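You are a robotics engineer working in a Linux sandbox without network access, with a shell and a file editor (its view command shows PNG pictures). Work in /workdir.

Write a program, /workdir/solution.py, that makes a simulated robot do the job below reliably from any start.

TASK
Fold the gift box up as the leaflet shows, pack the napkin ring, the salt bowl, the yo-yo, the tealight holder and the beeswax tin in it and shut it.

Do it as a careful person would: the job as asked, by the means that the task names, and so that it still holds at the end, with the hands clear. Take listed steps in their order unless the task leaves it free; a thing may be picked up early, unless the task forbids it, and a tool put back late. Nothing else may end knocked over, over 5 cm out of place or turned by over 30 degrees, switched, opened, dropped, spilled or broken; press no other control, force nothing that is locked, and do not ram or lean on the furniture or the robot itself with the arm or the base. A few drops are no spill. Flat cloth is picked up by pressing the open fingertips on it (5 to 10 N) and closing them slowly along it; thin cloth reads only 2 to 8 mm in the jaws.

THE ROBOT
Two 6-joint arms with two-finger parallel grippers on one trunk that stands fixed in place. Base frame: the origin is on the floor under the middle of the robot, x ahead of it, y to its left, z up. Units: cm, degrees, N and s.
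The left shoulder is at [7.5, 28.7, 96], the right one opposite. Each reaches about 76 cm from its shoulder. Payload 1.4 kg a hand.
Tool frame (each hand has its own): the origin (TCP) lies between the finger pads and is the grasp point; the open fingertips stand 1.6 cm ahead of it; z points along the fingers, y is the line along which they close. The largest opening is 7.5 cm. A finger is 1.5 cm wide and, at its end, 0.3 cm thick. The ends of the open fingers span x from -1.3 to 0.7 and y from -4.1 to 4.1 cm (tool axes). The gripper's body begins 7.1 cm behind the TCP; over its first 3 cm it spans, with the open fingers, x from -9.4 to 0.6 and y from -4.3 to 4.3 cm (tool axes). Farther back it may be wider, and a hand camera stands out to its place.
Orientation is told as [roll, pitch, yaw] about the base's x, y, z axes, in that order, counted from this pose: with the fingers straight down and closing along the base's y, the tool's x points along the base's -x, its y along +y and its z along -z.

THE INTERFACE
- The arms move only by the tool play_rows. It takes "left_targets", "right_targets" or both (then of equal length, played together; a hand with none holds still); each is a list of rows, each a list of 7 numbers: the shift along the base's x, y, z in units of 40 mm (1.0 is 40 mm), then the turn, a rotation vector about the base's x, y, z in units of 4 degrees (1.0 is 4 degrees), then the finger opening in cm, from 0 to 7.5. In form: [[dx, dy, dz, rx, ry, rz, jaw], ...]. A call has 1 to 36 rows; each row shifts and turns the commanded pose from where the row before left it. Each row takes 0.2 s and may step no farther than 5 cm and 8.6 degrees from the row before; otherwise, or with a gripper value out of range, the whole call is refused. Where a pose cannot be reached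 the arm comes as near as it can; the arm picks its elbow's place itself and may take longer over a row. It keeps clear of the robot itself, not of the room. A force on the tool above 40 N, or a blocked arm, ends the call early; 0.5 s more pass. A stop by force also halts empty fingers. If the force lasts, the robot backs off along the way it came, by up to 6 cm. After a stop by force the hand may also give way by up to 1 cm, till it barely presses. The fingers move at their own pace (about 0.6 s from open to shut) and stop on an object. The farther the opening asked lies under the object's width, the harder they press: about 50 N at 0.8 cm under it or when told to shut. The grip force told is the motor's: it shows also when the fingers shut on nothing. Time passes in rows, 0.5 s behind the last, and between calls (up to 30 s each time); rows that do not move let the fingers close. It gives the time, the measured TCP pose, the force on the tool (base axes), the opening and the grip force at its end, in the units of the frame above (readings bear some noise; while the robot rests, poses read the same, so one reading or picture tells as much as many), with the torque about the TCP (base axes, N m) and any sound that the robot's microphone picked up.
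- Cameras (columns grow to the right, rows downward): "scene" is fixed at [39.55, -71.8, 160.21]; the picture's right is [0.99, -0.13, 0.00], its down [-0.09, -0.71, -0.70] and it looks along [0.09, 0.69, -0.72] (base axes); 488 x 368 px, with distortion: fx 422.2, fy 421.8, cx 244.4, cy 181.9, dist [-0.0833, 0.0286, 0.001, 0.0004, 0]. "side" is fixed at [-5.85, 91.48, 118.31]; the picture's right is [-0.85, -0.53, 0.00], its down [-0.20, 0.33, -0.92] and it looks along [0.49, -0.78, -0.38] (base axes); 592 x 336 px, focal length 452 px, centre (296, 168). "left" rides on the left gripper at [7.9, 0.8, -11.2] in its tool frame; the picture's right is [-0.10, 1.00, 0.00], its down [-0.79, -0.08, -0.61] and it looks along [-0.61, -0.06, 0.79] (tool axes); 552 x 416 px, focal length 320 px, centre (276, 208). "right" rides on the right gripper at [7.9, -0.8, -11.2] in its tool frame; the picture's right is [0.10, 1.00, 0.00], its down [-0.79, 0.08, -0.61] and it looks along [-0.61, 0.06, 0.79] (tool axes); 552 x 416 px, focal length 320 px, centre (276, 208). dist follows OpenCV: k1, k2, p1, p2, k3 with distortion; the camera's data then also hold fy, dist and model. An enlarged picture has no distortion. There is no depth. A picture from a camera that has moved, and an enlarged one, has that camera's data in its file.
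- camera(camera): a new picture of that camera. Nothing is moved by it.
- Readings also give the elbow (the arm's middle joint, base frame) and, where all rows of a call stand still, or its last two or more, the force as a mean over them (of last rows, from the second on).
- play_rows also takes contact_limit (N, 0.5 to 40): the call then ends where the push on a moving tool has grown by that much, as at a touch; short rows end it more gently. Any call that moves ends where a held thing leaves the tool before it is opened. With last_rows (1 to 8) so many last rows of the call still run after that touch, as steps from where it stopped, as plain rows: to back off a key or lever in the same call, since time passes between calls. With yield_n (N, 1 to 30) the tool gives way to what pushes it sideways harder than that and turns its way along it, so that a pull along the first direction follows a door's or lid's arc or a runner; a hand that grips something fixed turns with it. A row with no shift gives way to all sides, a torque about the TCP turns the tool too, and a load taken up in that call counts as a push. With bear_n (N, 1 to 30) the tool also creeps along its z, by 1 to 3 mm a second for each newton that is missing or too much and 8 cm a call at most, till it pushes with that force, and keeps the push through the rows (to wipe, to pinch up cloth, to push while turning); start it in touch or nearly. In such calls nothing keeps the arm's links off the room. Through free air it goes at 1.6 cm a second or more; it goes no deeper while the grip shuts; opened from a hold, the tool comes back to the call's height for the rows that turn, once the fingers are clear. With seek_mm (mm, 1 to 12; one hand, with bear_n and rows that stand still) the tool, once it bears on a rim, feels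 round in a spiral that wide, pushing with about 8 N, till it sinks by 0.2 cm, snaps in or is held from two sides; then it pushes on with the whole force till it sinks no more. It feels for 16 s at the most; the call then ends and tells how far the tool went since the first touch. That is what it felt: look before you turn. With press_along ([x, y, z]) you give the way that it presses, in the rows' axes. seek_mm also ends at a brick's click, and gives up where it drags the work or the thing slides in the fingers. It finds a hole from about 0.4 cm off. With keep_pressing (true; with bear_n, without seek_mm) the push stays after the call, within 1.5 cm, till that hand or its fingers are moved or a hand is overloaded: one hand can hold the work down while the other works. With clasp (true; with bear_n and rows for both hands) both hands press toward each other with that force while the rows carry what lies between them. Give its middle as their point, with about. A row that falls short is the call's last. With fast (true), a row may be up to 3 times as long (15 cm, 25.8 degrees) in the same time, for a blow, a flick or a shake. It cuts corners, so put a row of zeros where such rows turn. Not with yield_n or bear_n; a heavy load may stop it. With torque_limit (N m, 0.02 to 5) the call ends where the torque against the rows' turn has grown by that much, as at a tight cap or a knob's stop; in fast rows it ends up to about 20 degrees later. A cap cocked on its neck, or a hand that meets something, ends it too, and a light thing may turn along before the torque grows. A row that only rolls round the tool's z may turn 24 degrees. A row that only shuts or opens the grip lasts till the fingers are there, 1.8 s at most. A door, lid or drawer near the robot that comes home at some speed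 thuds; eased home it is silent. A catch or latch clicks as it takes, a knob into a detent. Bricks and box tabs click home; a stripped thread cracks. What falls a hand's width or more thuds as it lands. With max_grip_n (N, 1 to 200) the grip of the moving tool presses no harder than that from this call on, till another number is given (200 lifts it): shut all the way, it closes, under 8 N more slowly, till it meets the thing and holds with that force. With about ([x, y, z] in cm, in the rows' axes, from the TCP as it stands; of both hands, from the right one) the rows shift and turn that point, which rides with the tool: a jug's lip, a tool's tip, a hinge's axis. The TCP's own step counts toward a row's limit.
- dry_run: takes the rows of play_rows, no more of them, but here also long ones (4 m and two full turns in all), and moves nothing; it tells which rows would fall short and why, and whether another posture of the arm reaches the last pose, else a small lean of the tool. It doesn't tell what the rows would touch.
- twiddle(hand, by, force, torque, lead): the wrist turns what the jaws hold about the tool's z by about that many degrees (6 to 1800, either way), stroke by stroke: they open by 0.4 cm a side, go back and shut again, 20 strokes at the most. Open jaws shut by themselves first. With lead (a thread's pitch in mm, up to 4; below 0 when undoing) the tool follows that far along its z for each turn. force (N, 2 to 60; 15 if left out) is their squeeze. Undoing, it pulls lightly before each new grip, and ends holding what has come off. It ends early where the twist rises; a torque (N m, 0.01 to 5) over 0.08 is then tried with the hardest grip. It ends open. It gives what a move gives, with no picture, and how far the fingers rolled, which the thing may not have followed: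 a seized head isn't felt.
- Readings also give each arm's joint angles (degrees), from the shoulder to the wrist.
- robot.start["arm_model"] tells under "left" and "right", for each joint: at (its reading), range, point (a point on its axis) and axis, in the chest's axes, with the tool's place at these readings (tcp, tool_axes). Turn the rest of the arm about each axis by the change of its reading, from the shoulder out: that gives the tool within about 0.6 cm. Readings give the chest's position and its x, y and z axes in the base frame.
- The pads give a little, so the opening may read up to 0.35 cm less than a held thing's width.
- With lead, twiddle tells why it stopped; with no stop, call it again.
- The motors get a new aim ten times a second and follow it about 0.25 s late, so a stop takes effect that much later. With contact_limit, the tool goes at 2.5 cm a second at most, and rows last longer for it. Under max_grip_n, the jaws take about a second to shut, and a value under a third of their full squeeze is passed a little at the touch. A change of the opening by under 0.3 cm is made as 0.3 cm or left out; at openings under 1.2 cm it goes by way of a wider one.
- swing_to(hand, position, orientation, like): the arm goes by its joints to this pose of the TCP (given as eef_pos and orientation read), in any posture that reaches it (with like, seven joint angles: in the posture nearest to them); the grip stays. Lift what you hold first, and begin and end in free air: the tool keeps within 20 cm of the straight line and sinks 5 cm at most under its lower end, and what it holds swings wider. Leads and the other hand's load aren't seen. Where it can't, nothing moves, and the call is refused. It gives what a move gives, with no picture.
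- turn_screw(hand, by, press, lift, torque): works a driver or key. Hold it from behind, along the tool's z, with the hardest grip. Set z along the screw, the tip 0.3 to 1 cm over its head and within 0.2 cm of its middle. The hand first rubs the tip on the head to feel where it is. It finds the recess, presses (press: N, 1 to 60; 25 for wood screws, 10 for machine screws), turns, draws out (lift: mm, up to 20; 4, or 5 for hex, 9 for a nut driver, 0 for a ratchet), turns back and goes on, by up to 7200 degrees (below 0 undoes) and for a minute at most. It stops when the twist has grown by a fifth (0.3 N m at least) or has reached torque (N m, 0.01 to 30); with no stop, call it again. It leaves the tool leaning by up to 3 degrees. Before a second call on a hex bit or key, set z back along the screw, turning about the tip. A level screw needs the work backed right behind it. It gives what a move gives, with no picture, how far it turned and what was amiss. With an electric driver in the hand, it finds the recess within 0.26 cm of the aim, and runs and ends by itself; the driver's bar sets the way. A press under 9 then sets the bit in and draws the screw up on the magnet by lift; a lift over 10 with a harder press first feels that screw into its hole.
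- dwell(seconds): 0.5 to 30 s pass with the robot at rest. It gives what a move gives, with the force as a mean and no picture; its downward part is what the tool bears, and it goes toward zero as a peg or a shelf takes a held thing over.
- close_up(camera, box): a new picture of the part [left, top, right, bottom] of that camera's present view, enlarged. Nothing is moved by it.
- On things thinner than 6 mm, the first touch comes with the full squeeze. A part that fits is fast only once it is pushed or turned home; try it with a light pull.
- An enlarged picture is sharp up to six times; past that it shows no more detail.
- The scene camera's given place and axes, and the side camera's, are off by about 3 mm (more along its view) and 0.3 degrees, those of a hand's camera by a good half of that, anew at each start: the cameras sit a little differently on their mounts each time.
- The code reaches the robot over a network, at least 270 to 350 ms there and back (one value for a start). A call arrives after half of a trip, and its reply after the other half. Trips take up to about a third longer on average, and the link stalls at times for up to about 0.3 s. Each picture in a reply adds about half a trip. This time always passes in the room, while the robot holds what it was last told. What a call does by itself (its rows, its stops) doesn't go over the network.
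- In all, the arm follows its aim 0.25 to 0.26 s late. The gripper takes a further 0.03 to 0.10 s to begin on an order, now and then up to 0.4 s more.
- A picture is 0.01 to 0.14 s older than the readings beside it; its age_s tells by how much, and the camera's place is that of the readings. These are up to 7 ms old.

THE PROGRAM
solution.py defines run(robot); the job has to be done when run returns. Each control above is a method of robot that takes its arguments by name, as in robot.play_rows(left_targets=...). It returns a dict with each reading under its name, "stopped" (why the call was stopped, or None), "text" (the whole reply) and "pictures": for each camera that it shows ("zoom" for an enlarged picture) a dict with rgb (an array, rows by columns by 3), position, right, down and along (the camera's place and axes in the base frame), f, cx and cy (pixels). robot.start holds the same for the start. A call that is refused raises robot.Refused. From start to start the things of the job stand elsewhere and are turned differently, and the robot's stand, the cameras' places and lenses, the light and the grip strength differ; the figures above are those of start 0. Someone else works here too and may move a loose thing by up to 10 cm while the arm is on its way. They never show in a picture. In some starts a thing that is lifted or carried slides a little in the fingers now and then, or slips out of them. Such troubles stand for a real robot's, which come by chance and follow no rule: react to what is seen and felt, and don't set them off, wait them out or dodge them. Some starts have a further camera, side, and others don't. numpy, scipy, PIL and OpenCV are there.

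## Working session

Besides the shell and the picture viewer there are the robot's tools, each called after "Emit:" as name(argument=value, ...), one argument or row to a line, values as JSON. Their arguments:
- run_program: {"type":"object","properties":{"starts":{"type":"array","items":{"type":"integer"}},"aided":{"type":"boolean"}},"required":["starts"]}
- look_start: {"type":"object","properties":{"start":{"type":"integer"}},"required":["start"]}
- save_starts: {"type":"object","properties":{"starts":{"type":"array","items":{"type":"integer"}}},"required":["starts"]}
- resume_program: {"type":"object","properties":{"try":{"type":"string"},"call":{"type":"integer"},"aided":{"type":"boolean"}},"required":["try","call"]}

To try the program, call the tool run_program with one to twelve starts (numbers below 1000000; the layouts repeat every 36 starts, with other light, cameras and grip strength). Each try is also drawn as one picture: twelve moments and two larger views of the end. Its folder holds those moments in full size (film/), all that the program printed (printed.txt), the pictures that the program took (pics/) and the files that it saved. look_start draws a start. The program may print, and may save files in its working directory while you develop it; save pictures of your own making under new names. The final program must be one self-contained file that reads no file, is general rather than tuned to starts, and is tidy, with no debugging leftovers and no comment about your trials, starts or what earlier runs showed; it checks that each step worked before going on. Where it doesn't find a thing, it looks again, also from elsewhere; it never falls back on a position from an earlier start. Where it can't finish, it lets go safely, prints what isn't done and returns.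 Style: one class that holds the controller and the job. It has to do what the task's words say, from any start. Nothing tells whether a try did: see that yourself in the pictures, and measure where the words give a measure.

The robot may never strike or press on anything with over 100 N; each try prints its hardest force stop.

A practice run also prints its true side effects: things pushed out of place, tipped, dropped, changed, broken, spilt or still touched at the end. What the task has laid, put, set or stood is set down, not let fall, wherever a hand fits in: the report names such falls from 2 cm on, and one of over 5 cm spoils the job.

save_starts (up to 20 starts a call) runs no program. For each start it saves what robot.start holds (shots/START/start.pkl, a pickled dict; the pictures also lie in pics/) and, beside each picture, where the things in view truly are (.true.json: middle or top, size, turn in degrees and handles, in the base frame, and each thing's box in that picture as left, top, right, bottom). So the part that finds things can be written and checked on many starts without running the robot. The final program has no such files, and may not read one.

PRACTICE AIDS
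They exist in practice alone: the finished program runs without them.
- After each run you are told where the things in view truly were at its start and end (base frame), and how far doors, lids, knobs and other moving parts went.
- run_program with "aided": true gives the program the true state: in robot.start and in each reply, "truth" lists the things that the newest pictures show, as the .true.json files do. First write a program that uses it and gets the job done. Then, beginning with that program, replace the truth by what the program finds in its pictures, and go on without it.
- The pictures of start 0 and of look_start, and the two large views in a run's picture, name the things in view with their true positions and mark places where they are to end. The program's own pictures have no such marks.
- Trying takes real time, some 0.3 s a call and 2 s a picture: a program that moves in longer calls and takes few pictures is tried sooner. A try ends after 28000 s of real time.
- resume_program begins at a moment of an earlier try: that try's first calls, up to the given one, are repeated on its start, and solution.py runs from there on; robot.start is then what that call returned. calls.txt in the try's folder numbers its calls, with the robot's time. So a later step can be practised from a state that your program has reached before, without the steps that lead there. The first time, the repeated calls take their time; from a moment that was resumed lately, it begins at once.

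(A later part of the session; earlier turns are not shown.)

Emit:
run_program(
  starts=[9,22,23,24,25,26,27,29,30,31,32,33],
  aided=true,
)

```text
start 9: the program ran to its end; ended at 2011 s after 633 calls; force stops 0; side effects: none; picture: runs/117_start9/film.png
truly, at the start (base frame, cm): gift box middle [45.7, 17.9, 74.1], turned -1.0 degrees; napkin ring middle [33.2, -23.1, 75.2], turned -70.0 degrees; gift box inside top [45.7, 18.0, 74.3], turned -1.0 degrees; salt bowl middle [62.1, -20.8, 75.2], turned -47.0 degrees; yo-yo middle [37.2, -13.1, 75.2], turned 24.0 degrees; tealight holder middle [41.7, -26.9, 75.2], turned -87.0 degrees; beeswax tin middle [52.0, -17.2, 75.0], turned -64.0 degrees; gift box left front ear middle [33.9, 5.8, 74.1], turned to -0.0 degrees (shut 90.0, open 0.0); gift box left side middle [34.1, 18.0, 74.1], turned to 0.0 degrees (shut 90.0, open 0.0); gift box front wall middle [45.5, 5.7, 74.1], turned to -0.0 degrees (shut 90.0, open 0.0); gift box wall top middle [45.5, 3.0, 74.1], turned to -0.0 degrees (shut 90.0, open 0.0); gift box inner wall middle [45.4, 0.2, 74.1], turned to 0.0 degrees (shut 90.0, open 0.0); gift box left back ear middle [34.3, 30.1, 74.1], turned to 0.0 degrees (shut 90.0, open 0.0); gift box right front ear middle [57.1, 5.5, 74.1], turned to -0.0 degrees (shut 90.0, open 0.0); gift box back wall middle [45.9, 30.0, 74.1], turned to -0.0 degrees (shut 90.0, open 0.0); gift box right side middle [57.3, 17.7, 74.1], turned to 0.0 degrees (shut 90.0, open 0.0)
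truly, at the end (base frame, cm): gift box middle [38.3, 0.6, 74.1], turned 13.0 degrees; napkin ring middle [39.5, -0.2, 75.5], turned -72.0 degrees; gift box inside top [38.2, 0.8, 74.3], turned 13.0 degrees; salt bowl middle [35.7, -4.9, 75.5], turned 27.0 degrees; yo-yo middle [42.7, 5.1, 75.5], turned 53.0 degrees; tealight holder middle [34.0, 2.8, 75.5], turned -75.0 degrees; beeswax tin middle [44.2, -3.2, 75.3], turned -32.0 degrees; gift box left lid wing middle [29.8, -0.9, 77.2], turned to 93.8 degrees (shut 90.0, open 0.0); gift box left side middle [29.3, -1.4, 76.6], turned to 90.4 degrees (shut 90.0, open 0.0); gift box lid middle [38.1, 1.3, 79.2], turned to 91.9 degrees (shut 90.0, open 0.0); gift box left front ear middle [34.2, -9.8, 76.6], turned to 89.6 degrees (shut 90.0, open 0.0); gift box wall top middle [40.3, -8.5, 79.1], turned to 86.6 degrees (shut 90.0, open 0.0); gift box left back ear middle [30.0, 8.4, 76.6], turned to 89.4 degrees (shut 90.0, open 0.0); gift box lid flap middle [40.1, -7.7, 77.3], turned to 87.6 degrees (shut 90.0, open 0.0); gift box inner wall middle [40.2, -8.1, 76.7], turned to 92.6 degrees (shut 90.0, open 0.0); gift box front wall middle [40.4, -8.8, 76.6], turned to 89.4 degrees (shut 90.0, open 0.0)
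truly, parts that move: gift box left front ear turns from 90 (shut) to 0 (open) degrees: -0 at the start, -18 to 149.5 on the way, 89.6 at the end; gift box left side turns from 90 (shut) to 0 (open) degrees: 0 at the start, 0 to 142.6 on the way, 90.4 at the end; gift box front wall turns from 90 (shut) to 0 (open) degrees: -0 at the start, -0 to 90.7 on the way, 89.4 at the end; gift box wall top turns from 90 (shut) to 0 (open) degrees: -0 at the start, -0 to 98 on the way, 86.6 at the end; gift box inner wall turns from 90 (shut) to 0 (open) degrees: 0 at the start, 0 to 109.9 on the way, 92.6 at the end; gift box left back ear turns from 90 (shut) to 0 (open) degrees: 0 at the start, -18 to 152.8 on the way, 89.4 at the end; gift box right front ear turns from 90 (shut) to 0 (open) degrees: -0 at the start, -3.6 to 157.9 on the way, 89.6 at the end; gift box back wall turns from 90 (shut) to 0 (open) degrees: -0 at the start, -0.3 to 91.3 on the way, 87.4 at the end

start 22: the program ran to its end; ended at 2291 s after 703 calls; force stops 1, the hardest at 40 N; side effects: none; picture: runs/117_start22/film.png
truly, at the start (base frame, cm): gift box middle [48.9, 23.8, 74.1], turned 12.0 degrees; napkin ring middle [35.6, -8.0, 75.2], turned 68.0 degrees; gift box inside top [48.9, 24.0, 74.3], turned 12.0 degrees; salt bowl middle [56.0, -14.2, 75.2], turned 138.0 degrees; yo-yo middle [46.5, -29.1, 75.2], turned -96.0 degrees; tealight holder middle [45.7, -14.8, 75.2], turned -165.0 degrees; beeswax tin middle [34.0, -23.0, 75.0], turned -26.0 degrees; gift box left front ear middle [40.2, 9.3, 74.1], turned to -0.0 degrees (shut 90.0, open 0.0); gift box left side middle [37.6, 21.3, 74.1], turned to 0.0 degrees (shut 90.0, open 0.0); gift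 box front wall middle [51.5, 11.9, 74.1], turned to -0.0 degrees (shut 90.0, open 0.0); gift box wall top middle [52.1, 9.2, 74.1], turned to -0.0 degrees (shut 90.0, open 0.0); gift box inner wall middle [52.7, 6.5, 74.1], turned to 0.0 degrees (shut 90.0, open 0.0); gift box left back ear middle [35.0, 33.1, 74.1], turned to 0.0 degrees (shut 90.0, open 0.0); gift box back wall middle [46.3, 35.6, 74.1], turned to -0.0 degrees (shut 90.0, open 0.0); gift box right front ear middle [62.9, 14.3, 74.1], turned to -0.0 degrees (shut 90.0, open 0.0); gift box right side middle [60.3, 26.3, 74.1], turned to 0.0 degrees (shut 90.0, open 0.0)
truly, at the end (base frame, cm): gift box middle [40.4, 1.0, 74.1], turned 13.0 degrees; napkin ring middle [40.2, 1.3, 75.5], turned 67.0 degrees; gift box inside top [40.4, 1.2, 74.3], turned 13.0 degrees; salt bowl middle [37.0, -3.9, 75.5], turned 150.0 degrees; yo-yo middle [43.7, 6.7, 75.5], turned -54.0 degrees; tealight holder middle [34.6, 4.3, 75.5], turned -168.0 degrees; beeswax tin middle [45.5, -1.8, 75.3], turned -13.0 degrees; gift box left lid wing middle [32.0, -0.4, 77.0], turned to 96.1 degrees (shut 90.0, open 0.0); gift box left side middle [31.5, -0.9, 76.6], turned to 90.9 degrees (shut 90.0, open 0.0); gift box lid middle [40.3, 1.7, 79.0], turned to 93.0 degrees (shut 90.0, open 0.0); gift box left front ear middle [36.4, -9.4, 76.6], turned to 89.6 degrees (shut 90.0, open 0.0); gift box wall top middle [42.4, -8.1, 79.1], turned to 86.9 degrees (shut 90.0, open 0.0); gift box lid flap middle [42.3, -7.3, 76.9], turned to 86.7 degrees (shut 90.0, open 0.0); gift box left back ear middle [32.2, 8.8, 76.6], turned to 89.5 degrees (shut 90.0, open 0.0); gift box inner wall middle [42.4, -7.7, 76.7], turned to 92.3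 degrees (shut 90.0, open 0.0); gift box front wall middle [42.5, -8.4, 76.6], turned to 89.4 degrees (shut 90.0, open 0.0)
truly, parts that move: gift box left front ear turns from 90 (shut) to 0 (open) degrees: -0 at the start, -27.6 to 147.1 on the way, 89.6 at the end; gift box left side turns from 90 (shut) to 0 (open) degrees: 0 at the start, 0 to 146.1 on the way, 90.9 at the end; gift box front wall turns from 90 (shut) to 0 (open) degrees: -0 at the start, -0 to 90.6 on the way, 89.4 at the end; gift box wall top turns from 90 (shut) to 0 (open) degrees: -0 at the start, -0 to 98.1 on the way, 86.9 at the end; gift box inner wall turns from 90 (shut) to 0 (open) degrees: 0 at the start, 0 to 110 on the way, 92.3 at the end; gift box left back ear turns from 90 (shut) to 0 (open) degrees: 0 at the start, -27.6 to 152.9 on the way, 89.5 at the end; gift box back wall turns from 90 (shut) to 0 (open) degrees: -0 at the start, -0.2 to 90.9 on the way, 87.5 at the end; gift box right front ear turns from 90 (shut) to 0 (open) degrees: -0 at the start, -3.8 to 157.1 on the way, 89.6 at the end

start 23: the program ran to its end; ended at 1880 s after 589 calls; force stops 0; side effects: none; picture: runs/117_start23/film.png
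truly, at the start (base frame, cm): gift box middle [32.1, 37.3, 74.1], turned -7.0 degrees; napkin ring middle [34.0, -6.8, 75.2], turned -122.0 degrees; gift box inside top [32.1, 37.5, 74.3], turned -7.0 degrees; salt bowl middle [43.1, -1.2, 75.2], turned 135.0 degrees; yo-yo middle [24.1, 12.4, 75.2], turned -175.0 degrees; tealight holder middle [33.0, 2.8, 75.2], turned -119.0 degrees; beeswax tin middle [23.9, -0.7, 75.0], turned -87.0 degrees; gift box front wall middle [30.6, 25.3, 74.1], turned to -0.0 degrees (shut 90.0, open 0.0); gift box left side middle [20.6, 38.8, 74.1], turned to 0.0 degrees (shut 90.0, open 0.0); gift box wall top middle [30.3, 22.5, 74.1], turned to -0.0 degrees (shut 90.0, open 0.0); gift box right side middle [43.6, 35.9, 74.1], turned to 0.0 degrees (shut 90.0, open 0.0); gift box back wall middle [33.6, 49.4, 74.1], turned to -0.0 degrees (shut 90.0, open 0.0); gift box left front ear middle [19.1, 26.6, 74.1], turned to -0.0 degrees (shut 90.0, open 0.0); gift box inner wall middle [29.9, 19.8, 74.1], turned to 0.0 degrees (shut 90.0, open 0.0); gift box right front ear middle [42.1, 23.7, 74.1], turned to -0.0 degrees (shut 90.0, open 0.0); gift box left back ear middle [22.1, 50.7, 74.1], turned to 0.0 degrees (shut 90.0, open 0.0)
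truly, at the end (base frame, cm): gift box middle [41.0, 0.4, 74.1], turned 14.0 degrees; napkin ring middle [40.9, 0.3, 75.5], turned -93.0 degrees; gift box inside top [40.9, 0.5, 74.3], turned 14.0 degrees; salt bowl middle [37.5, -4.6, 75.5], turned 130.0 degrees; tealight holder middle [35.0, 3.5, 75.5], turned -166.0 degrees; beeswax tin middle [46.1, -2.8, 75.3], turned -103.0 degrees; gift box left lid wing middle [32.6, -1.4, 77.2], turned to 95.2 degrees (shut 90.0, open 0.0); gift box left side middle [32.1, -1.9, 76.6], turned to 90.0 degrees (shut 90.0, open 0.0); gift box lid middle [40.8, 1.0, 79.1], turned to 92.3 degrees (shut 90.0, open 0.0); gift box left front ear middle [37.2, -10.2, 76.6], turned to 89.6 degrees (shut 90.0, open 0.0); gift box wall top middle [43.3, -8.7, 79.1], turned to 85.9 degrees (shut 90.0, open 0.0); gift box left back ear middle [32.5, 7.8, 76.6], turned to 89.7 degrees (shut 90.0, open 0.0); gift box lid flap middle [43.1, -7.9, 77.1], turned to 87.4 degrees (shut 90.0, open 0.0); gift box inner wall middle [43.2, -8.3, 76.7], turned to 93.2 degrees (shut 90.0, open 0.0); gift box front wall middle [43.4, -9.0, 76.6], turned to 89.4 degrees (shut 90.0, open 0.0); gift box back wall middle [38.6, 9.8, 76.6], turned to 87.5 degrees (shut 90.0, open 0.0)
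truly, parts that move: gift box front wall turns from 90 (shut) to 0 (open) degrees: -0 at the start, -0 to 90.7 on the way, 89.4 at the end; gift box left side turns from 90 (shut) to 0 (open) degrees: 0 at the start, 0 to 141.7 on the way, 90 at the end; gift box wall top turns from 90 (shut) to 0 (open) degrees: -0 at the start, -0 to 98.4 on the way, 85.9 at the end; gift box right side turns from 90 (shut) to 0 (open) degrees: 0 at the start, 0 to 138.4 on the way, 89.6 at the end; gift box back wall turns from 90 (shut) to 0 (open) degrees: -0 at the start, -0.1 to 91 on the way, 87.5 at the end; gift box left front ear turns from 90 (shut) to 0 (open) degrees: -0 at the start, -14.8 to 149.8 on the way, 89.6 at the end; gift box inner wall turns from 90 (shut) to 0 (open) degrees: 0 at the start, 0 to 110.6 on the way, 93.2 at the end; gift box right front ear turns from 90 (shut) to 0 (open) degrees: -0 at the start, -8.8 to 154.1 on the way, 89.6 at the end

start 24: the program ran to its end; ended at 1922 s after 600 calls; force stops 0; side effects: none; picture: runs/117_start24/film.png
truly, at the start (base frame, cm): gift box middle [43.6, 18.4, 74.1], turned 18.0 degrees; napkin ring middle [32.5, -9.6, 75.2], turned -52.0 degrees; gift box inside top [43.6, 18.6, 74.3], turned 18.0 degrees; salt bowl middle [43.4, -10.9, 75.2], turned 81.0 degrees; yo-yo middle [60.6, -17.1, 75.2], turned 78.0 degrees; tealight holder middle [43.4, -35.0, 75.2], turned -36.0 degrees; beeswax tin middle [41.1, -25.7, 75.0], turned 131.0 degrees; gift box left side middle [32.5, 14.9, 74.1], turned to 0.0 degrees (shut 90.0, open 0.0); gift box left front ear middle [36.3, 3.2, 74.1], turned to -0.0 degrees (shut 90.0, open 0.0); gift box left back ear middle [28.9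, 26.4, 74.1], turned to 0.0 degrees (shut 90.0, open 0.0); gift box front wall middle [47.3, 6.9, 74.1], turned to -0.0 degrees (shut 90.0, open 0.0); gift box wall top middle [48.1, 4.2, 74.1], turned to -0.0 degrees (shut 90.0, open 0.0); gift box back wall middle [39.9, 30.0, 74.1], turned to -0.0 degrees (shut 90.0, open 0.0); gift box inner wall middle [49.0, 1.6, 74.1], turned to 0.0 degrees (shut 90.0, open 0.0); gift box right side middle [54.7, 21.9, 74.1], turned to 0.0 degrees (shut 90.0, open 0.0); gift box left lid wing middle [26.2, 38.1, 74.1], turned to 0.0 degrees (shut 90.0, open 0.0)
truly, at the end (base frame, cm): gift box middle [40.6, -0.6, 74.1], turned 15.0 degrees; napkin ring middle [40.4, -0.6, 75.5], turned -69.0 degrees; gift box inside top [40.6, -0.4, 74.3], turned 15.0 degrees; salt bowl middle [37.2, -5.6, 75.5], turned 96.0 degrees; yo-yo middle [43.7, 4.9, 75.5], turned 107.0 degrees; tealight holder middle [35.1, 2.5, 75.5], turned 15.0 degrees; beeswax tin middle [45.8, -3.5, 75.3], turned 148.0 degrees; gift box left lid wing middle [32.3, -2.4, 77.2], turned to 97.3 degrees (shut 90.0, open 0.0); gift box left side middle [31.8, -2.9, 76.6], turned to 91.3 degrees (shut 90.0, open 0.0); gift box lid middle [40.4, 0.1, 79.1], turned to 92.0 degrees (shut 90.0, open 0.0); gift box wall top middle [43.0, -9.6, 79.1], turned to 86.2 degrees (shut 90.0, open 0.0); gift box left front ear middle [37.0, -11.2, 76.5], turned to 89.6 degrees (shut 90.0, open 0.0); gift box left back ear middle [32.1, 6.9, 76.5], turned to 89.5 degrees (shut 90.0, open 0.0); gift box lid flap middle [42.8, -8.8, 77.2], turned to 87.6 degrees (shut 90.0, open 0.0); gift box inner wall middle [42.9, -9.2, 76.7], turned to 92.9 degrees (shut 90.0, open 0.0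); gift box front wall middle [43.1, -9.9, 76.6], turned to 89.4 degrees (shut 90.0, open 0.0)
truly, parts that move: gift box left side turns from 90 (shut) to 0 (open) degrees: 0 at the start, 0 to 141 on the way, 91.3 at the end; gift box left front ear turns from 90 (shut) to 0 (open) degrees: -0 at the start, -13.5 to 150.4 on the way, 89.6 at the end; gift box left back ear turns from 90 (shut) to 0 (open) degrees: 0 at the start, -13.5 to 151 on the way, 89.5 at the end; gift box front wall turns from 90 (shut) to 0 (open) degrees: -0 at the start, -0 to 90.6 on the way, 89.4 at the end; gift box wall top turns from 90 (shut) to 0 (open) degrees: -0 at the start, -0 to 98.3 on the way, 86.2 at the end; gift box back wall turns from 90 (shut) to 0 (open) degrees: -0 at the start, -0.1 to 91 on the way, 87.5 at the end; gift box inner wall turns from 90 (shut) to 0 (open) degrees: 0 at the start, 0 to 110.6 on the way, 92.9 at the end; gift box right side turns from 90 (shut) to 0 (open) degrees: 0 at the start, 0 to 138.2 on the way, 89.6 at the end

start 25: the program ran to its end; ended at 1855 s after 594 calls; force stops 1, the hardest at 40 N; side effects: none; picture: runs/117_start25/film.png
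truly, at the start (base frame, cm): gift box middle [41.5, 15.5, 74.1], turned 11.0 degrees; napkin ring middle [23.4, 3.2, 75.2], turned -122.0 degrees; gift box inside top [41.5, 15.7, 74.3], turned 11.0 degrees; salt bowl middle [36.6, -14.4, 75.2], turned 134.0 degrees; yo-yo middle [48.8, -14.7, 75.2], turned 121.0 degrees; tealight holder middle [27.0, -12.0, 75.2], turned 69.0 degrees; beeswax tin middle [48.8, -26.3, 75.0], turned 164.0 degrees; gift box left side middle [30.1, 13.2, 74.1], turned to 0.0 degrees (shut 90.0, open 0.0); gift box left front ear middle [32.6, 1.2, 74.1], turned to -0.0 degrees (shut 90.0, open 0.0); gift box left back ear middle [27.8, 25.0, 74.1], turned to 0.0 degrees (shut 90.0, open 0.0); gift box front wall middle [43.9, 3.6, 74.1], turned to -0.0 degrees (shut 90.0, open 0.0); gift box back wall middle [39.1, 27.4, 74.1], turned to -0.0 degrees (shut 90.0, open 0.0); gift box wall top middle [44.5, 0.9, 74.1], turned to -0.0 degrees (shut 90.0, open 0.0); gift box inner wall middle [45.0, -1.8, 74.1], turned to 0.0 degrees (shut 90.0, open 0.0); gift box right side middle [52.9, 17.8, 74.1], turned to 0.0 degrees (shut 90.0, open 0.0); gift box left lid wing middle [26.3, 37.0, 74.1], turned to 0.0 degrees (shut 90.0, open 0.0)
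truly, at the end (base frame, cm): gift box middle [40.2, 0.0, 74.1], turned 14.0 degrees; napkin ring middle [39.8, 0.1, 75.5], turned -152.0 degrees; gift box inside top [40.1, 0.1, 74.3], turned 14.0 degrees; salt bowl middle [36.5, -5.7, 75.5], turned 131.0 degrees; yo-yo middle [43.2, 5.2, 75.5], turned 147.0 degrees; tealight holder middle [34.1, 3.1, 75.5], turned 104.0 degrees; beeswax tin middle [45.3, -3.0, 75.3], turned -167.0 degrees; gift box left lid wing middle [31.9, -1.7, 77.1], turned to 97.4 degrees (shut 90.0, open 0.0); gift box left side middle [31.3, -2.3, 76.6], turned to 91.0 degrees (shut 90.0, open 0.0); gift box lid middle [40.0, 0.6, 79.0], turned to 92.5 degrees (shut 90.0, open 0.0); gift box left front ear middle [36.4, -10.6, 76.6], turned to 89.6 degrees (shut 90.0, open 0.0); gift box wall top middle [42.4, -9.1, 79.1], turned to 86.4 degrees (shut 90.0, open 0.0); gift box left back ear middle [31.7, 7.4, 76.5], turned to 90.0 degrees (shut 90.0, open 0.0); gift box lid flap middle [42.2, -8.3, 77.0], turned to 87.2 degrees (shut 90.0, open 0.0); gift box inner wall middle [42.3, -8.8, 76.7], turned to 92.7 degrees (shut 90.0, open 0.0); gift box front wall middle [42.5, -9.4, 76.6], turned to 89.4 degrees (shut 90.0, open 0.0)
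truly, parts that move: gift box left side turns from 90 (shut) to 0 (open) degrees: 0 at the start, 0 to 140.5 on the way, 91 at the end; gift box left front ear turns from 90 (shut) to 0 (open) degrees: -0 at the start, -12.3 to 152.9 on the way, 89.6 at the end; gift box left back ear turns from 90 (shut) to 0 (open) degrees: 0 at the start, -12.3 to 153.7 on the way, 90 at the end; gift box front wall turns from 90 (shut) to 0 (open) degrees: -0 at the start, -0 to 90.7 on the way, 89.4 at the end; gift box back wall turns from 90 (shut) to 0 (open) degrees: -0 at the start, -0.3 to 90.8 on the way, 87.5 at the end; gift box wall top turns from 90 (shut) to 0 (open) degrees: -0 at the start, -0.1 to 98.4 on the way, 86.4 at the end; gift box inner wall turns from 90 (shut) to 0 (open) degrees: 0 at the start, 0 to 110.2 on the way, 92.7 at the end; gift box right side turns from 90 (shut) to 0 (open) degrees: 0 at the start, 0 to 137.5 on the way, 89.6 at the end

start 26: the program ran to its end; ended at 2370 s after 726 calls; force stops 2, the hardest at 50 N; side effects: none; picture: runs/117_start26/film.png
truly, at the start (base frame, cm): gift box middle [40.3, 23.9, 74.1], turned 26.0 degrees; napkin ring middle [33.9, -14.8, 75.2], turned -87.0 degrees; gift box inside top [40.2, 24.0, 74.3], turned 26.0 degrees; salt bowl middle [39.8, -4.6, 75.2], turned -28.0 degrees; yo-yo middle [51.1, -4.0, 75.2], turned 11.0 degrees; tealight holder middle [44.4, -16.7, 75.2], turned -54.0 degrees; beeswax tin middle [28.0, -1.8, 75.0], turned -75.0 degrees; gift box left front ear middle [35.4, 7.7, 74.1], turned to -0.0 degrees (shut 90.0, open 0.0); gift box left side middle [29.9, 18.7, 74.1], turned to 0.0 degrees (shut 90.0, open 0.0); gift box front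 wall middle [45.7, 13.0, 74.1], turned to -0.0 degrees (shut 90.0, open 0.0); gift box inner wall middle [48.2, 8.1, 74.1], turned to 0.0 degrees (shut 90.0, open 0.0); gift box wall top middle [46.9, 10.5, 74.1], turned to -0.0 degrees (shut 90.0, open 0.0); gift box left back ear middle [24.5, 29.5, 74.1], turned to 0.0 degrees (shut 90.0, open 0.0); gift box back wall middle [34.9, 34.7, 74.1], turned to -0.0 degrees (shut 90.0, open 0.0); gift box right side middle [50.7, 29.0, 74.1], turned to 0.0 degrees (shut 90.0, open 0.0); gift box right front ear middle [56.1, 18.1, 74.1], turned to -0.0 degrees (shut 90.0, open 0.0)
truly, at the end (base frame, cm): gift box middle [43.1, -4.4, 74.1], turned 10.0 degrees; napkin ring middle [43.1, -5.4, 75.5], turned -81.0 degrees; gift box inside top [43.1, -4.2, 74.3], turned 10.0 degrees; salt bowl middle [39.2, -9.7, 75.5], turned -31.0 degrees; yo-yo middle [46.5, 1.3, 75.5], turned 19.0 degrees; tealight holder middle [37.0, -0.5, 75.5], turned 12.0 degrees; beeswax tin middle [47.7, -7.4, 75.3], turned -111.0 degrees; gift box wall top middle [44.6, -13.6, 79.1], turned to 83.2 degrees (shut 90.0, open 0.0); gift box left side middle [34.0, -5.9, 76.6], turned to 88.7 degrees (shut 90.0, open 0.0); gift box inner wall middle [44.6, -13.2, 76.7], turned to 95.9 degrees (shut 90.0, open 0.0); gift box left front ear middle [38.4, -14.6, 76.7], turned to 89.9 degrees (shut 90.0, open 0.0); gift box front wall middle [44.7, -13.9, 76.6], turned to 89.5 degrees (shut 90.0, open 0.0); gift box left lid wing middle [31.5, 8.7, 87.1], turned to 73.7 degrees (shut 90.0, open 0.0); gift box left back ear middle [35.2, 3.7, 76.7], turned to 90.7 degrees (shut 90.0, open 0.0); gift box lid middle [40.4, 11.8, 86.2], turned to 24.3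 degrees (shut 90.0, open 0.0); gift box right side middle [52.2, -2.9, 76.6], turned to 89.0 degrees (shut 90.0, open 0.0)
truly, parts that move: gift box left front ear turns from 90 (shut) to 0 (open) degrees: -0 at the start, -10.2 to 153.5 on the way, 89.9 at the end; gift box left side turns from 90 (shut) to 0 (open) degrees: 0 at the start, 0 to 139.4 on the way, 88.7 at the end; gift box front wall turns from 90 (shut) to 0 (open) degrees: -0 at the start, -0 to 90.7 on the way, 89.5 at the end; gift box inner wall turns from 90 (shut) to 0 (open) degrees: 0 at the start, 0 to 110.6 on the way, 95.9 at the end; gift box wall top turns from 90 (shut) to 0 (open) degrees: -0 at the start, -0.1 to 98.3 on the way, 83.2 at the end; gift box left back ear turns from 90 (shut) to 0 (open) degrees: 0 at the start, -10.2 to 154.6 on the way, 90.7 at the end; gift box back wall turns from 90 (shut) to 0 (open) degrees: -0 at the start, -0.1 to 90.9 on the way, 44.7 at the end; gift box right side turns from 90 (shut) to 0 (open) degrees: 0 at the start, 0 to 137.8 on the way, 89 at the end

start 27: the program ran to its end; ended at 2295 s after 749 calls; force stops 0; side effects: gift wax on the floor; gift wax was dropped, not set down; picture: runs/117_start27/film.png
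truly, at the start (base frame, cm): gift box middle [51.7, 22.8, 74.1], turned 18.0 degrees; napkin ring middle [52.0, -4.3, 75.2], turned -154.0 degrees; gift box inside top [51.7, 22.9, 74.3], turned 18.0 degrees; salt bowl middle [62.4, -12.1, 75.2], turned -146.0 degrees; yo-yo middle [64.0, -1.6, 75.2], turned -59.0 degrees; tealight holder middle [42.3, -8.1, 75.2], turned 166.0 degrees; beeswax tin middle [50.2, -16.3, 75.0], turned -108.0 degrees; gift box left side middle [40.6, 19.2, 74.1], turned to 0.0 degrees (shut 90.0, open 0.0); gift box left front ear middle [44.4, 7.5, 74.1], turned to -0.0 degrees (shut 90.0, open 0.0); gift box left back ear middle [37.0, 30.7, 74.1], turned to 0.0 degrees (shut 90.0, open 0.0); gift box front wall middle [55.4, 11.2, 74.1], turned to -0.0 degrees (shut 90.0, open 0.0); gift box back wall middle [48.0, 34.3, 74.1], turned to -0.0 degrees (shut 90.0, open 0.0); gift box wall top middle [56.3, 8.6, 74.1], turned to -0.0 degrees (shut 90.0, open 0.0); gift box inner wall middle [57.1, 5.9, 74.1], turned to 0.0 degrees (shut 90.0, open 0.0); gift box left lid wing middle [34.2, 42.4, 74.1], turned to 0.0 degrees (shut 90.0, open 0.0); gift box right side middle [62.8, 26.3, 74.1], turned to 0.0 degrees (shut 90.0, open 0.0)
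truly, at the end (base frame, cm): gift box middle [40.7, 0.3, 74.1], turned 15.0 degrees; napkin ring middle [40.6, 0.4, 75.5], turned -170.0 degrees; gift box inside top [40.7, 0.5, 74.3], turned 15.0 degrees; salt bowl middle [37.3, -4.8, 75.5], turned -131.0 degrees; yo-yo middle [43.6, 6.1, 75.5], turned -45.0 degrees; tealight holder middle [34.9, 3.5, 75.5], turned -165.0 degrees; beeswax tin middle [43.6, -40.7, 1.0], turned -138.0 degrees; gift box left side middle [31.9, -2.1, 76.6], turned to 90.8 degrees (shut 90.0, open 0.0); gift box left lid wing middle [27.7, 15.8, 85.6], turned to 96.4 degrees (shut 90.0, open 0.0); gift box left back ear middle [32.1, 7.7, 76.6], turned to 88.6 degrees (shut 90.0, open 0.0); gift box wall top middle [43.2, -8.7, 79.1], turned to 86.3 degrees (shut 90.0, open 0.0); gift box lid middle [35.6, 19.2, 84.1], turned to 8.2 degrees (shut 90.0, open 0.0); gift box back wall middle [37.7, 11.5, 75.7], turned to 39.7 degrees (shut 90.0, open 0.0); gift box inner wall middle [43.1, -8.3, 76.7], turned to 92.8 degrees (shut 90.0, open 0.0); gift box left front ear middle [37.2, -10.3, 76.6], turned to 89.6 degrees (shut 90.0, open 0.0); gift box front wall middle [43.3, -9.0, 76.6], turned to 89.4 degrees (shut 90.0, open 0.0)
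truly, parts that move: gift box left side turns from 90 (shut) to 0 (open) degrees: 0 at the start, 0 to 140.5 on the way, 90.8 at the end; gift box left front ear turns from 90 (shut) to 0 (open) degrees: -0 at the start, -12.4 to 150.9 on the way, 89.6 at the end; gift box left back ear turns from 90 (shut) to 0 (open) degrees: 0 at the start, -12.4 to 151.2 on the way, 88.6 at the end; gift box front wall turns from 90 (shut) to 0 (open) degrees: -0 at the start, -0 to 90.6 on the way, 89.4 at the end; gift box back wall turns from 90 (shut) to 0 (open) degrees: -0 at the start, -0.2 to 91.3 on the way, 39.7 at the end; gift box wall top turns from 90 (shut) to 0 (open) degrees: -0 at the start, -0 to 98.2 on the way, 86.3 at the end; gift box inner wall turns from 90 (shut) to 0 (open) degrees: 0 at the start, 0 to 110.3 on the way, 92.8 at the end; gift box left lid wing turns from 90 (shut) to 0 (open) degrees: 0 at the start, -1.1 to 162.6 on the way, 96.4 at the end

start 29: the program ran to its end; ended at 2401 s after 746 calls; force stops 1, the hardest at 40 N; side effects: none; picture: runs/117_start29/film.png
truly, at the start (base frame, cm): gift box middle [50.9, 17.3, 74.1], turned 7.0 degrees; napkin ring middle [67.7, -9.9, 75.2], turned 141.0 degrees; gift box inside top [50.9, 17.5, 74.3], turned 7.0 degrees; salt bowl middle [43.6, -7.2, 75.2], turned 149.0 degrees; yo-yo middle [61.2, -22.1, 75.2], turned -106.0 degrees; tealight holder middle [42.3, -21.9, 75.2], turned -86.0 degrees; beeswax tin middle [52.7, -18.5, 75.0], turned 66.0 degrees; gift box left front ear middle [40.8, 3.9, 74.1], turned to -0.0 degrees (shut 90.0, open 0.0); gift box left side middle [39.3, 16.0, 74.1], turned to 0.0 degrees (shut 90.0, open 0.0); gift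 box left back ear middle [38.0, 28.0, 74.1], turned to 0.0 degrees (shut 90.0, open 0.0); wax pot middle [37.0, -86.0, 76.0], turned -90.0 degrees; gift box front wall middle [52.3, 5.3, 74.1], turned to -0.0 degrees (shut 90.0, open 0.0); gift box wall top middle [52.6, 2.5, 74.1], turned to -0.0 degrees (shut 90.0, open 0.0); cork block middle [44.5, -86.0, 75.8], turned -90.0 degrees; gift box inner wall middle [52.9, -0.2, 74.1], turned to 0.0 degrees (shut 90.0, open 0.0); wax brush middle [51.0, -86.0, 77.7], turned -90.0 degrees
truly, at the end (base frame, cm): gift box middle [43.4, -3.7, 74.1], turned 8.0 degrees; napkin ring middle [43.1, -3.5, 75.5], turned 119.0 degrees; gift box inside top [43.4, -3.5, 74.3], turned 8.0 degrees; salt bowl middle [39.4, -8.3, 75.5], turned 161.0 degrees; yo-yo middle [47.0, 1.6, 75.5], turned -84.0 degrees; tealight holder middle [37.9, 0.2, 75.5], turned -82.0 degrees; beeswax tin middle [48.0, -7.0, 75.3], turned 74.0 degrees; gift box wall top middle [44.6, -12.9, 79.1], turned to 84.1 degrees (shut 90.0, open 0.0); gift box left side middle [34.3, -4.9, 76.6], turned to 88.8 degrees (shut 90.0, open 0.0); gift box inner wall middle [44.6, -12.5, 76.7], turned to 95.1 degrees (shut 90.0, open 0.0); gift box left front ear middle [38.4, -13.7, 76.7], turned to 89.9 degrees (shut 90.0, open 0.0); gift box front wall middle [44.7, -13.3, 76.6], turned to 89.4 degrees (shut 90.0, open 0.0); gift box left back ear middle [35.7, 4.8, 76.7], turned to 89.3 degrees (shut 90.0, open 0.0); gift box left lid wing middle [32.1, 10.7, 86.9], turned to 73.9 degrees (shut 90.0, open 0.0); gift box right side middle [52.5, -2.4, 76.6], turned to 89.0 degrees (shut 90.0, open 0.0); gift box lid middle [41.1, 13.4, 85.8], turned to 20.3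 degrees (shut 90.0, open 0.0)
truly, parts that move: gift box left front ear turns from 90 (shut) to 0 (open) degrees: -0 at the start, -14.3 to 149 on the way, 89.9 at the end; gift box left side turns from 90 (shut) to 0 (open) degrees: 0 at the start, 0 to 141.4 on the way, 88.8 at the end; gift box left back ear turns from 90 (shut) to 0 (open) degrees: 0 at the start, -14.3 to 152.4 on the way, 89.3 at the end; gift box front wall turns from 90 (shut) to 0 (open) degrees: -0 at the start, -0 to 90.7 on the way, 89.4 at the end; gift box wall top turns from 90 (shut) to 0 (open) degrees: -0 at the start, -0 to 98.2 on the way, 84.1 at the end; gift box inner wall turns from 90 (shut) to 0 (open) degrees: 0 at the start, 0 to 110.7 on the way, 95.1 at the end; gift box back wall turns from 90 (shut) to 0 (open) degrees: -0 at the start, -0.1 to 91.1 on the way, 43.6 at the end; gift box left lid wing turns from 90 (shut) to 0 (open) degrees: 0 at the start, 0 to 139.6 on the way, 73.9 at the end

start 30: the program ran to its end; ended at 2392 s after 767 calls; force stops 0; side effects: none; picture: runs/117_start30/film.png
truly, at the start (base frame, cm): gift box middle [52.9, 18.4, 74.1], turned 12.0 degrees; napkin ring middle [63.9, -21.3, 75.2], turned -148.0 degrees; gift box inside top [52.9, 18.6, 74.3], turned 12.0 degrees; salt bowl middle [39.2, -12.2, 75.2], turned 105.0 degrees; yo-yo middle [38.3, -1.4, 75.2], turned -38.0 degrees; tealight holder middle [55.5, -7.9, 75.2], turned -70.0 degrees; beeswax tin middle [45.1, -31.3, 75.0], turned 19.0 degrees; gift box left side middle [41.6, 16.0, 74.1], turned to 0.0 degrees (shut 90.0, open 0.0); gift box left front ear middle [44.1, 4.0, 74.1], turned to -0.0 degrees (shut 90.0, open 0.0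); gift box left back ear middle [39.1, 27.8, 74.1], turned to 0.0 degrees (shut 90.0, open 0.0); gift box inner wall middle [56.6, 1.1, 74.1], turned to 0.0 degrees (shut 90.0, open 0.0); gift box wall top middle [56.0, 3.8, 74.1], turned to -0.0 degrees (shut 90.0, open 0.0); gift box front wall middle [55.5, 6.5, 74.1], turned to -0.0 degrees (shut 90.0, open 0.0); gift box back wall middle [50.4, 30.3, 74.1], turned to -0.0 degrees (shut 90.0, open 0.0); gift box left lid wing middle [37.5, 39.7, 74.1], turned to 0.0 degrees (shut 90.0, open 0.0)
truly, at the end (base frame, cm): gift box middle [43.5, -4.9, 74.1], turned 9.0 degrees; napkin ring middle [42.9, -4.7, 75.5], turned -127.0 degrees; gift box inside top [43.4, -4.7, 74.3], turned 9.0 degrees; salt bowl middle [39.1, -9.8, 75.5], turned 98.0 degrees; yo-yo middle [46.9, 0.3, 75.5], turned -44.0 degrees; tealight holder middle [37.7, -1.1, 75.5], turned -82.0 degrees; beeswax tin middle [48.1, -8.3, 75.3], turned 43.0 degrees; gift box wall top middle [44.9, -14.1, 79.1], turned to 84.4 degrees (shut 90.0, open 0.0); gift box left side middle [34.4, -6.2, 76.6], turned to 88.8 degrees (shut 90.0, open 0.0); gift box inner wall middle [44.8, -13.7, 76.7], turned to 94.7 degrees (shut 90.0, open 0.0); gift box left front ear middle [38.7, -15.0, 76.7], turned to 89.9 degrees (shut 90.0, open 0.0); gift box front wall middle [44.9, -14.4, 76.6], turned to 89.4 degrees (shut 90.0, open 0.0); gift box left back ear middle [35.7, 3.4, 76.7], turned to 88.8 degrees (shut 90.0, open 0.0); gift box left lid wing middle [32.0, 9.2, 86.9], turned to 73.9 degrees (shut 90.0, open 0.0); gift box right side middle [52.5, -3.5, 76.6], turned to 89.0 degrees (shut 90.0, open 0.0); gift box right front ear middle [51.1, -13.1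, 76.7], turned to 89.6 degrees (shut 90.0, open 0.0)
truly, parts that move: gift box left side turns from 90 (shut) to 0 (open) degrees: 0 at the start, 0 to 139.6 on the way, 88.8 at the end; gift box left front ear turns from 90 (shut) to 0 (open) degrees: -0 at the start, -10.6 to 152.9 on the way, 89.9 at the end; gift box left back ear turns from 90 (shut) to 0 (open) degrees: 0 at the start, -10.5 to 151.5 on the way, 88.8 at the end; gift box inner wall turns from 90 (shut) to 0 (open) degrees: 0 at the start, 0 to 109.3 on the way, 94.7 at the end; gift box wall top turns from 90 (shut) to 0 (open) degrees: -0 at the start, -0 to 98.5 on the way, 84.4 at the end; gift box front wall turns from 90 (shut) to 0 (open) degrees: -0 at the start, -0 to 90.8 on the way, 89.4 at the end; gift box back wall turns from 90 (shut) to 0 (open) degrees: -0 at the start, -0.3 to 91.1 on the way, 43.9 at the end; gift box left lid wing turns from 90 (shut) to 0 (open) degrees: 0 at the start, -0.5 to 138.7 on the way, 73.9 at the end

start 31: the program ran to its end; ended at 2866 s after 1184 calls; force stops 0; side effects: none; picture: runs/117_start31/film.png
truly, at the start (base frame, cm): gift box middle [46.3, 19.5, 74.1], turned -14.0 degrees; napkin ring middle [36.4, -7.6, 75.2], turned 38.0 degrees; gift box inside top [46.4, 19.6, 74.3], turned -14.0 degrees; salt bowl middle [44.8, -8.5, 75.2], turned 117.0 degrees; yo-yo middle [30.1, 4.2, 75.2], turned 156.0 degrees; tealight holder middle [42.7, -22.4, 75.2], turned -15.0 degrees; beeswax tin middle [54.1, -13.0, 75.0], turned 45.0 degrees; gift box left front ear middle [32.1, 10.4, 74.1], turned to -0.0 degrees (shut 90.0, open 0.0); gift box left side middle [35.0, 22.3, 74.1], turned to 0.0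 degrees (shut 90.0, open 0.0); gift box front wall middle [43.4, 7.7, 74.1], turned to -0.0 degrees (shut 90.0, open 0.0); gift box wall top middle [42.7, 5.0, 74.1], turned to -0.0 degrees (shut 90.0, open 0.0); gift box inner wall middle [42.0, 2.3, 74.1], turned to 0.0 degrees (shut 90.0, open 0.0); gift box left back ear middle [38.0, 34.0, 74.1], turned to 0.0 degrees (shut 90.0, open 0.0); wax pot middle [32.0, -76.0, 76.0], turned -90.0 degrees; gift box right front ear middle [54.6, 4.8, 74.1], turned to -0.0 degrees (shut 90.0, open 0.0); cork block middle [39.5, -76.0, 75.8], turned -90.0 degrees
truly, at the end (base frame, cm): gift box middle [40.5, -0.1, 74.1], turned 15.0 degrees; napkin ring middle [53.3, -29.1, 75.2], turned -5.0 degrees; gift box inside top [40.4, 0.1, 74.3], turned 15.0 degrees; salt bowl middle [44.2, -29.0, 75.2], turned 95.0 degrees; yo-yo middle [57.8, -27.2, 75.2], turned 36.0 degrees; tealight holder middle [60.6, -18.2, 75.2], turned -14.0 degrees; beeswax tin middle [37.8, -31.1, 75.0], turned 30.0 degrees; gift box left side middle [31.7, -2.4, 76.6], turned to 91.3 degrees (shut 90.0, open 0.0); gift box left back ear middle [32.0, 7.4, 76.5], turned to 89.2 degrees (shut 90.0, open 0.0); gift box left lid wing middle [27.6, 15.7, 85.5], turned to 97.2 degrees (shut 90.0, open 0.0); gift box wall top middle [42.8, -9.1, 79.1], turned to 75.9 degrees (shut 90.0, open 0.0); gift box lid middle [35.5, 19.0, 84.0], turned to 7.7 degrees (shut 90.0, open 0.0); gift box back wall middle [37.6, 11.1, 75.7], turned to 39.6 degrees (shut 90.0, open 0.0); gift box inner wall middle [42.7, -8.8, 76.8], turned to 103.0 degrees (shut 90.0, open 0.0); gift box left front ear middle [36.9, -10.7, 76.5], turned to 89.6 degrees (shut 90.0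, open 0.0); gift box right back ear middle [44.4, 10.6, 76.7], turned to 90.5 degrees (shut 90.0, open 0.0)
truly, parts that move: gift box left front ear turns from 90 (shut) to 0 (open) degrees: -0 at the start, -11.2 to 151.2 on the way, 89.6 at the end; gift box left side turns from 90 (shut) to 0 (open) degrees: 0 at the start, 0 to 139.9 on the way, 91.3 at the end; gift box front wall turns from 90 (shut) to 0 (open) degrees: -0 at the start, -0 to 90.7 on the way, 89.6 at the end; gift box wall top turns from 90 (shut) to 0 (open) degrees: -0 at the start, -0 to 81.9 on the way, 75.9 at the end; gift box inner wall turns from 90 (shut) to 0 (open) degrees: 0 at the start, 0 to 119 on the way, 103 at the end; gift box left back ear turns from 90 (shut) to 0 (open) degrees: 0 at the start, -11.1 to 152.1 on the way, 89.2 at the end; gift box right front ear turns from 90 (shut) to 0 (open) degrees: -0 at the start, -4.4 to 152.5 on the way, 89.6 at the end; gift box right side turns from 90 (shut) to 0 (open) degrees: 0 at the start, 0 to 136.6 on the way, 88.7 at the end

start 32: the program ran to its end; ended at 2058 s after 653 calls; force stops 2, the hardest at 40 N; side effects: none; picture: runs/117_start32/film.png
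truly, at the start (base frame, cm): gift box middle [41.8, 30.3, 74.1], turned -7.0 degrees; napkin ring middle [30.6, 5.7, 75.2], turned -128.0 degrees; gift box inside top [41.8, 30.5, 74.3], turned -7.0 degrees; salt bowl middle [40.0, 3.8, 75.2], turned -66.0 degrees; yo-yo middle [39.8, -13.3, 75.2], turned -88.0 degrees; tealight holder middle [41.8, -4.0, 75.2], turned 180.0 degrees; beeswax tin middle [50.4, -14.0, 75.0], turned -43.0 degrees; gift box left front ear middle [28.8, 19.6, 74.1], turned to -0.0 degrees (shut 90.0, open 0.0); gift box front wall middle [40.3, 18.3, 74.1], turned to -0.0 degrees (shut 90.0, open 0.0); gift box wall top middle [39.9, 15.5, 74.1], turned to -0.0 degrees (shut 90.0, open 0.0); gift box left side middle [30.3, 31.8, 74.1], turned to 0.0 degrees (shut 90.0, open 0.0); gift box inner wall middle [39.6, 12.8, 74.1], turned to 0.0 degrees (shut 90.0, open 0.0); gift box right front ear middle [51.8, 16.7, 74.1], turned to -0.0 degrees (shut 90.0, open 0.0); gift box right side middle [53.3, 28.8, 74.1], turned to 0.0 degrees (shut 90.0, open 0.0); gift box left back ear middle [31.8, 43.7, 74.1], turned to 0.0 degrees (shut 90.0, open 0.0); gift box back wall middle [43.3, 42.3, 74.1], turned to -0.0 degrees (shut 90.0, open 0.0)
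truly, at the end (base frame, cm): gift box middle [41.2, 0.5, 74.1], turned 14.0 degrees; napkin ring middle [41.1, 0.5, 75.5], turned -145.0 degrees; gift box inside top [41.1, 0.7, 74.3], turned 14.0 degrees; salt bowl middle [37.6, -4.6, 75.5], turned -79.0 degrees; yo-yo middle [44.4, 5.7, 75.5], turned -59.0 degrees; tealight holder middle [35.3, 3.7, 75.5], turned -167.0 degrees; beeswax tin middle [46.3, -2.7, 75.3], turned -30.0 degrees; gift box left lid wing middle [32.9, -1.1, 77.1], turned to 96.9 degrees (shut 90.0, open 0.0); gift box left side middle [32.3, -1.6, 76.6], turned to 90.3 degrees (shut 90.0, open 0.0); gift box lid middle [41.0, 1.2, 79.0], turned to 92.6 degrees (shut 90.0, open 0.0); gift box left front ear middle [37.4, -10.0, 76.6], turned to 89.6 degrees (shut 90.0, open 0.0); gift box wall top middle [43.4, -8.6, 79.1], turned to 86.5 degrees (shut 90.0, open 0.0); gift box left back ear middle [32.8, 8.1, 76.6], turned to 90.1 degrees (shut 90.0, open 0.0); gift box lid flap middle [43.2, -7.8, 77.0], turned to 87.0 degrees (shut 90.0, open 0.0); gift box inner wall middle [43.3, -8.2, 76.7], turned to 92.7 degrees (shut 90.0, open 0.0); gift box front wall middle [43.5, -8.9, 76.6], turned to 89.4 degrees (shut 90.0, open 0.0)
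truly, parts that move: gift box left front ear turns from 90 (shut) to 0 (open) degrees: -0 at the start, -11.4 to 150.5 on the way, 89.6 at the end; gift box front wall turns from 90 (shut) to 0 (open) degrees: -0 at the start, -0 to 90.7 on the way, 89.4 at the end; gift box wall top turns from 90 (shut) to 0 (open) degrees: -0 at the start, -0 to 98.4 on the way, 86.5 at the end; gift box left side turns from 90 (shut) to 0 (open) degrees: 0 at the start, 0 to 140 on the way, 90.3 at the end; gift box inner wall turns from 90 (shut) to 0 (open) degrees: 0 at the start, 0 to 110.3 on the way, 92.7 at the end; gift box right front ear turns from 90 (shut) to 0 (open) degrees: -0 at the start, -5.9 to 154.9 on the way, 89.6 at the end; gift box right side turns from 90 (shut) to 0 (open) degrees: 0 at the start, 0 to 137.3 on the way, 89.6 at the end; gift box left back ear turns from 90 (shut) to 0 (open) degrees: 0 at the start, -11.4 to 153.5 on the way, 90.1 at the end

start 33: the program ran to its end; ended at 2075 s after 634 calls; force stops 1, the hardest at 40 N; side effects: none; picture: runs/117_start33/film.png
truly, at the start (base frame, cm): gift box middle [46.5, 28.4, 74.1], turned -14.0 degrees; napkin ring middle [55.2, -7.2, 75.2], turned 47.0 degrees; gift box inside top [46.5, 28.6, 74.3], turned -14.0 degrees; salt bowl middle [47.0, -4.1, 75.2], turned 98.0 degrees; yo-yo middle [50.5, -22.4, 75.2], turned 38.0 degrees; tealight holder middle [29.1, -3.9, 75.2], turned -165.0 degrees; beeswax tin middle [57.1, 4.4, 75.0], turned 52.0 degrees; gift box left front ear middle [32.3, 19.3, 74.1], turned to -0.0 degrees (shut 90.0, open 0.0); gift box left side middle [35.2, 31.2, 74.1], turned to 0.0 degrees (shut 90.0, open 0.0); gift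 box wall top middle [43.0, 13.9, 74.1], turned to -0.0 degrees (shut 90.0, open 0.0); gift box front wall middle [43.6, 16.6, 74.1], turned to -0.0 degrees (shut 90.0, open 0.0); wax brush middle [41.0, -76.0, 77.7], turned -90.0 degrees; gift box inner wall middle [42.3, 11.3, 74.1], turned to 0.0 degrees (shut 90.0, open 0.0); filler stick middle [47.0, -76.0, 77.1], turned -90.0 degrees; oil bottle middle [54.0, -76.0, 78.6], turned -90.0 degrees; gift box left back ear middle [38.1, 42.9, 74.1], turned to 0.0 degrees (shut 90.0, open 0.0)
truly, at the end (base frame, cm): gift box middle [40.4, 0.9, 74.1], turned 14.0 degrees; napkin ring middle [40.2, 0.9, 75.5], turned 90.0 degrees; gift box inside top [40.4, 1.1, 74.3], turned 14.0 degrees; salt bowl middle [36.9, -4.5, 75.5], turned 84.0 degrees; yo-yo middle [43.7, 6.2, 75.5], turned 66.0 degrees; tealight holder middle [34.7, 3.9, 75.5], turned -167.0 degrees; beeswax tin middle [45.6, -2.3, 75.3], turned 91.0 degrees; gift box left lid wing middle [32.1, -0.8, 77.2], turned to 96.2 degrees (shut 90.0, open 0.0); gift box left side middle [31.6, -1.3, 76.6], turned to 91.0 degrees (shut 90.0, open 0.0); gift box lid middle [40.2, 1.6, 79.1], turned to 92.2 degrees (shut 90.0, open 0.0); gift box left front ear middle [36.7, -9.6, 76.5], turned to 89.6 degrees (shut 90.0, open 0.0); gift box wall top middle [42.7, -8.1, 79.1], turned to 86.3 degrees (shut 90.0, open 0.0); gift box left back ear middle [31.9, 8.4, 76.5], turned to 89.5 degrees (shut 90.0, open 0.0); gift box lid flap middle [42.5, -7.3, 77.2], turned to 87.4 degrees (shut 90.0, open 0.0); gift box inner wall middle [42.6, -7.8, 76.7], turned to 92.8 degrees (shut 90.0, open 0.0); gift box front wall middle [42.8, -8.5, 76.6], turned to 89.4 degrees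 (shut 90.0, open 0.0)
truly, parts that move: gift box left front ear turns from 90 (shut) to 0 (open) degrees: -0 at the start, -11.7 to 148.6 on the way, 89.6 at the end; gift box left side turns from 90 (shut) to 0 (open) degrees: 0 at the start, 0 to 140.1 on the way, 91 at the end; gift box wall top turns from 90 (shut) to 0 (open) degrees: -0 at the start, -0 to 98.3 on the way, 86.3 at the end; gift box front wall turns from 90 (shut) to 0 (open) degrees: -0 at the start, -0 to 90.6 on the way, 89.4 at the end; gift box inner wall turns from 90 (shut) to 0 (open) degrees: 0 at the start, 0 to 111.5 on the way, 92.8 at the end; gift box left back ear turns from 90 (shut) to 0 (open) degrees: 0 at the start, -11.6 to 151.8 on the way, 89.5 at the end; gift box right front ear turns from 90 (shut) to 0 (open) degrees: -0 at the start, -8.1 to 151 on the way, 89.6 at the end; gift box back wall turns from 90 (shut) to 0 (open) degrees: -0 at the start, -0.1 to 90.9 on the way, 87.4 at the end
```

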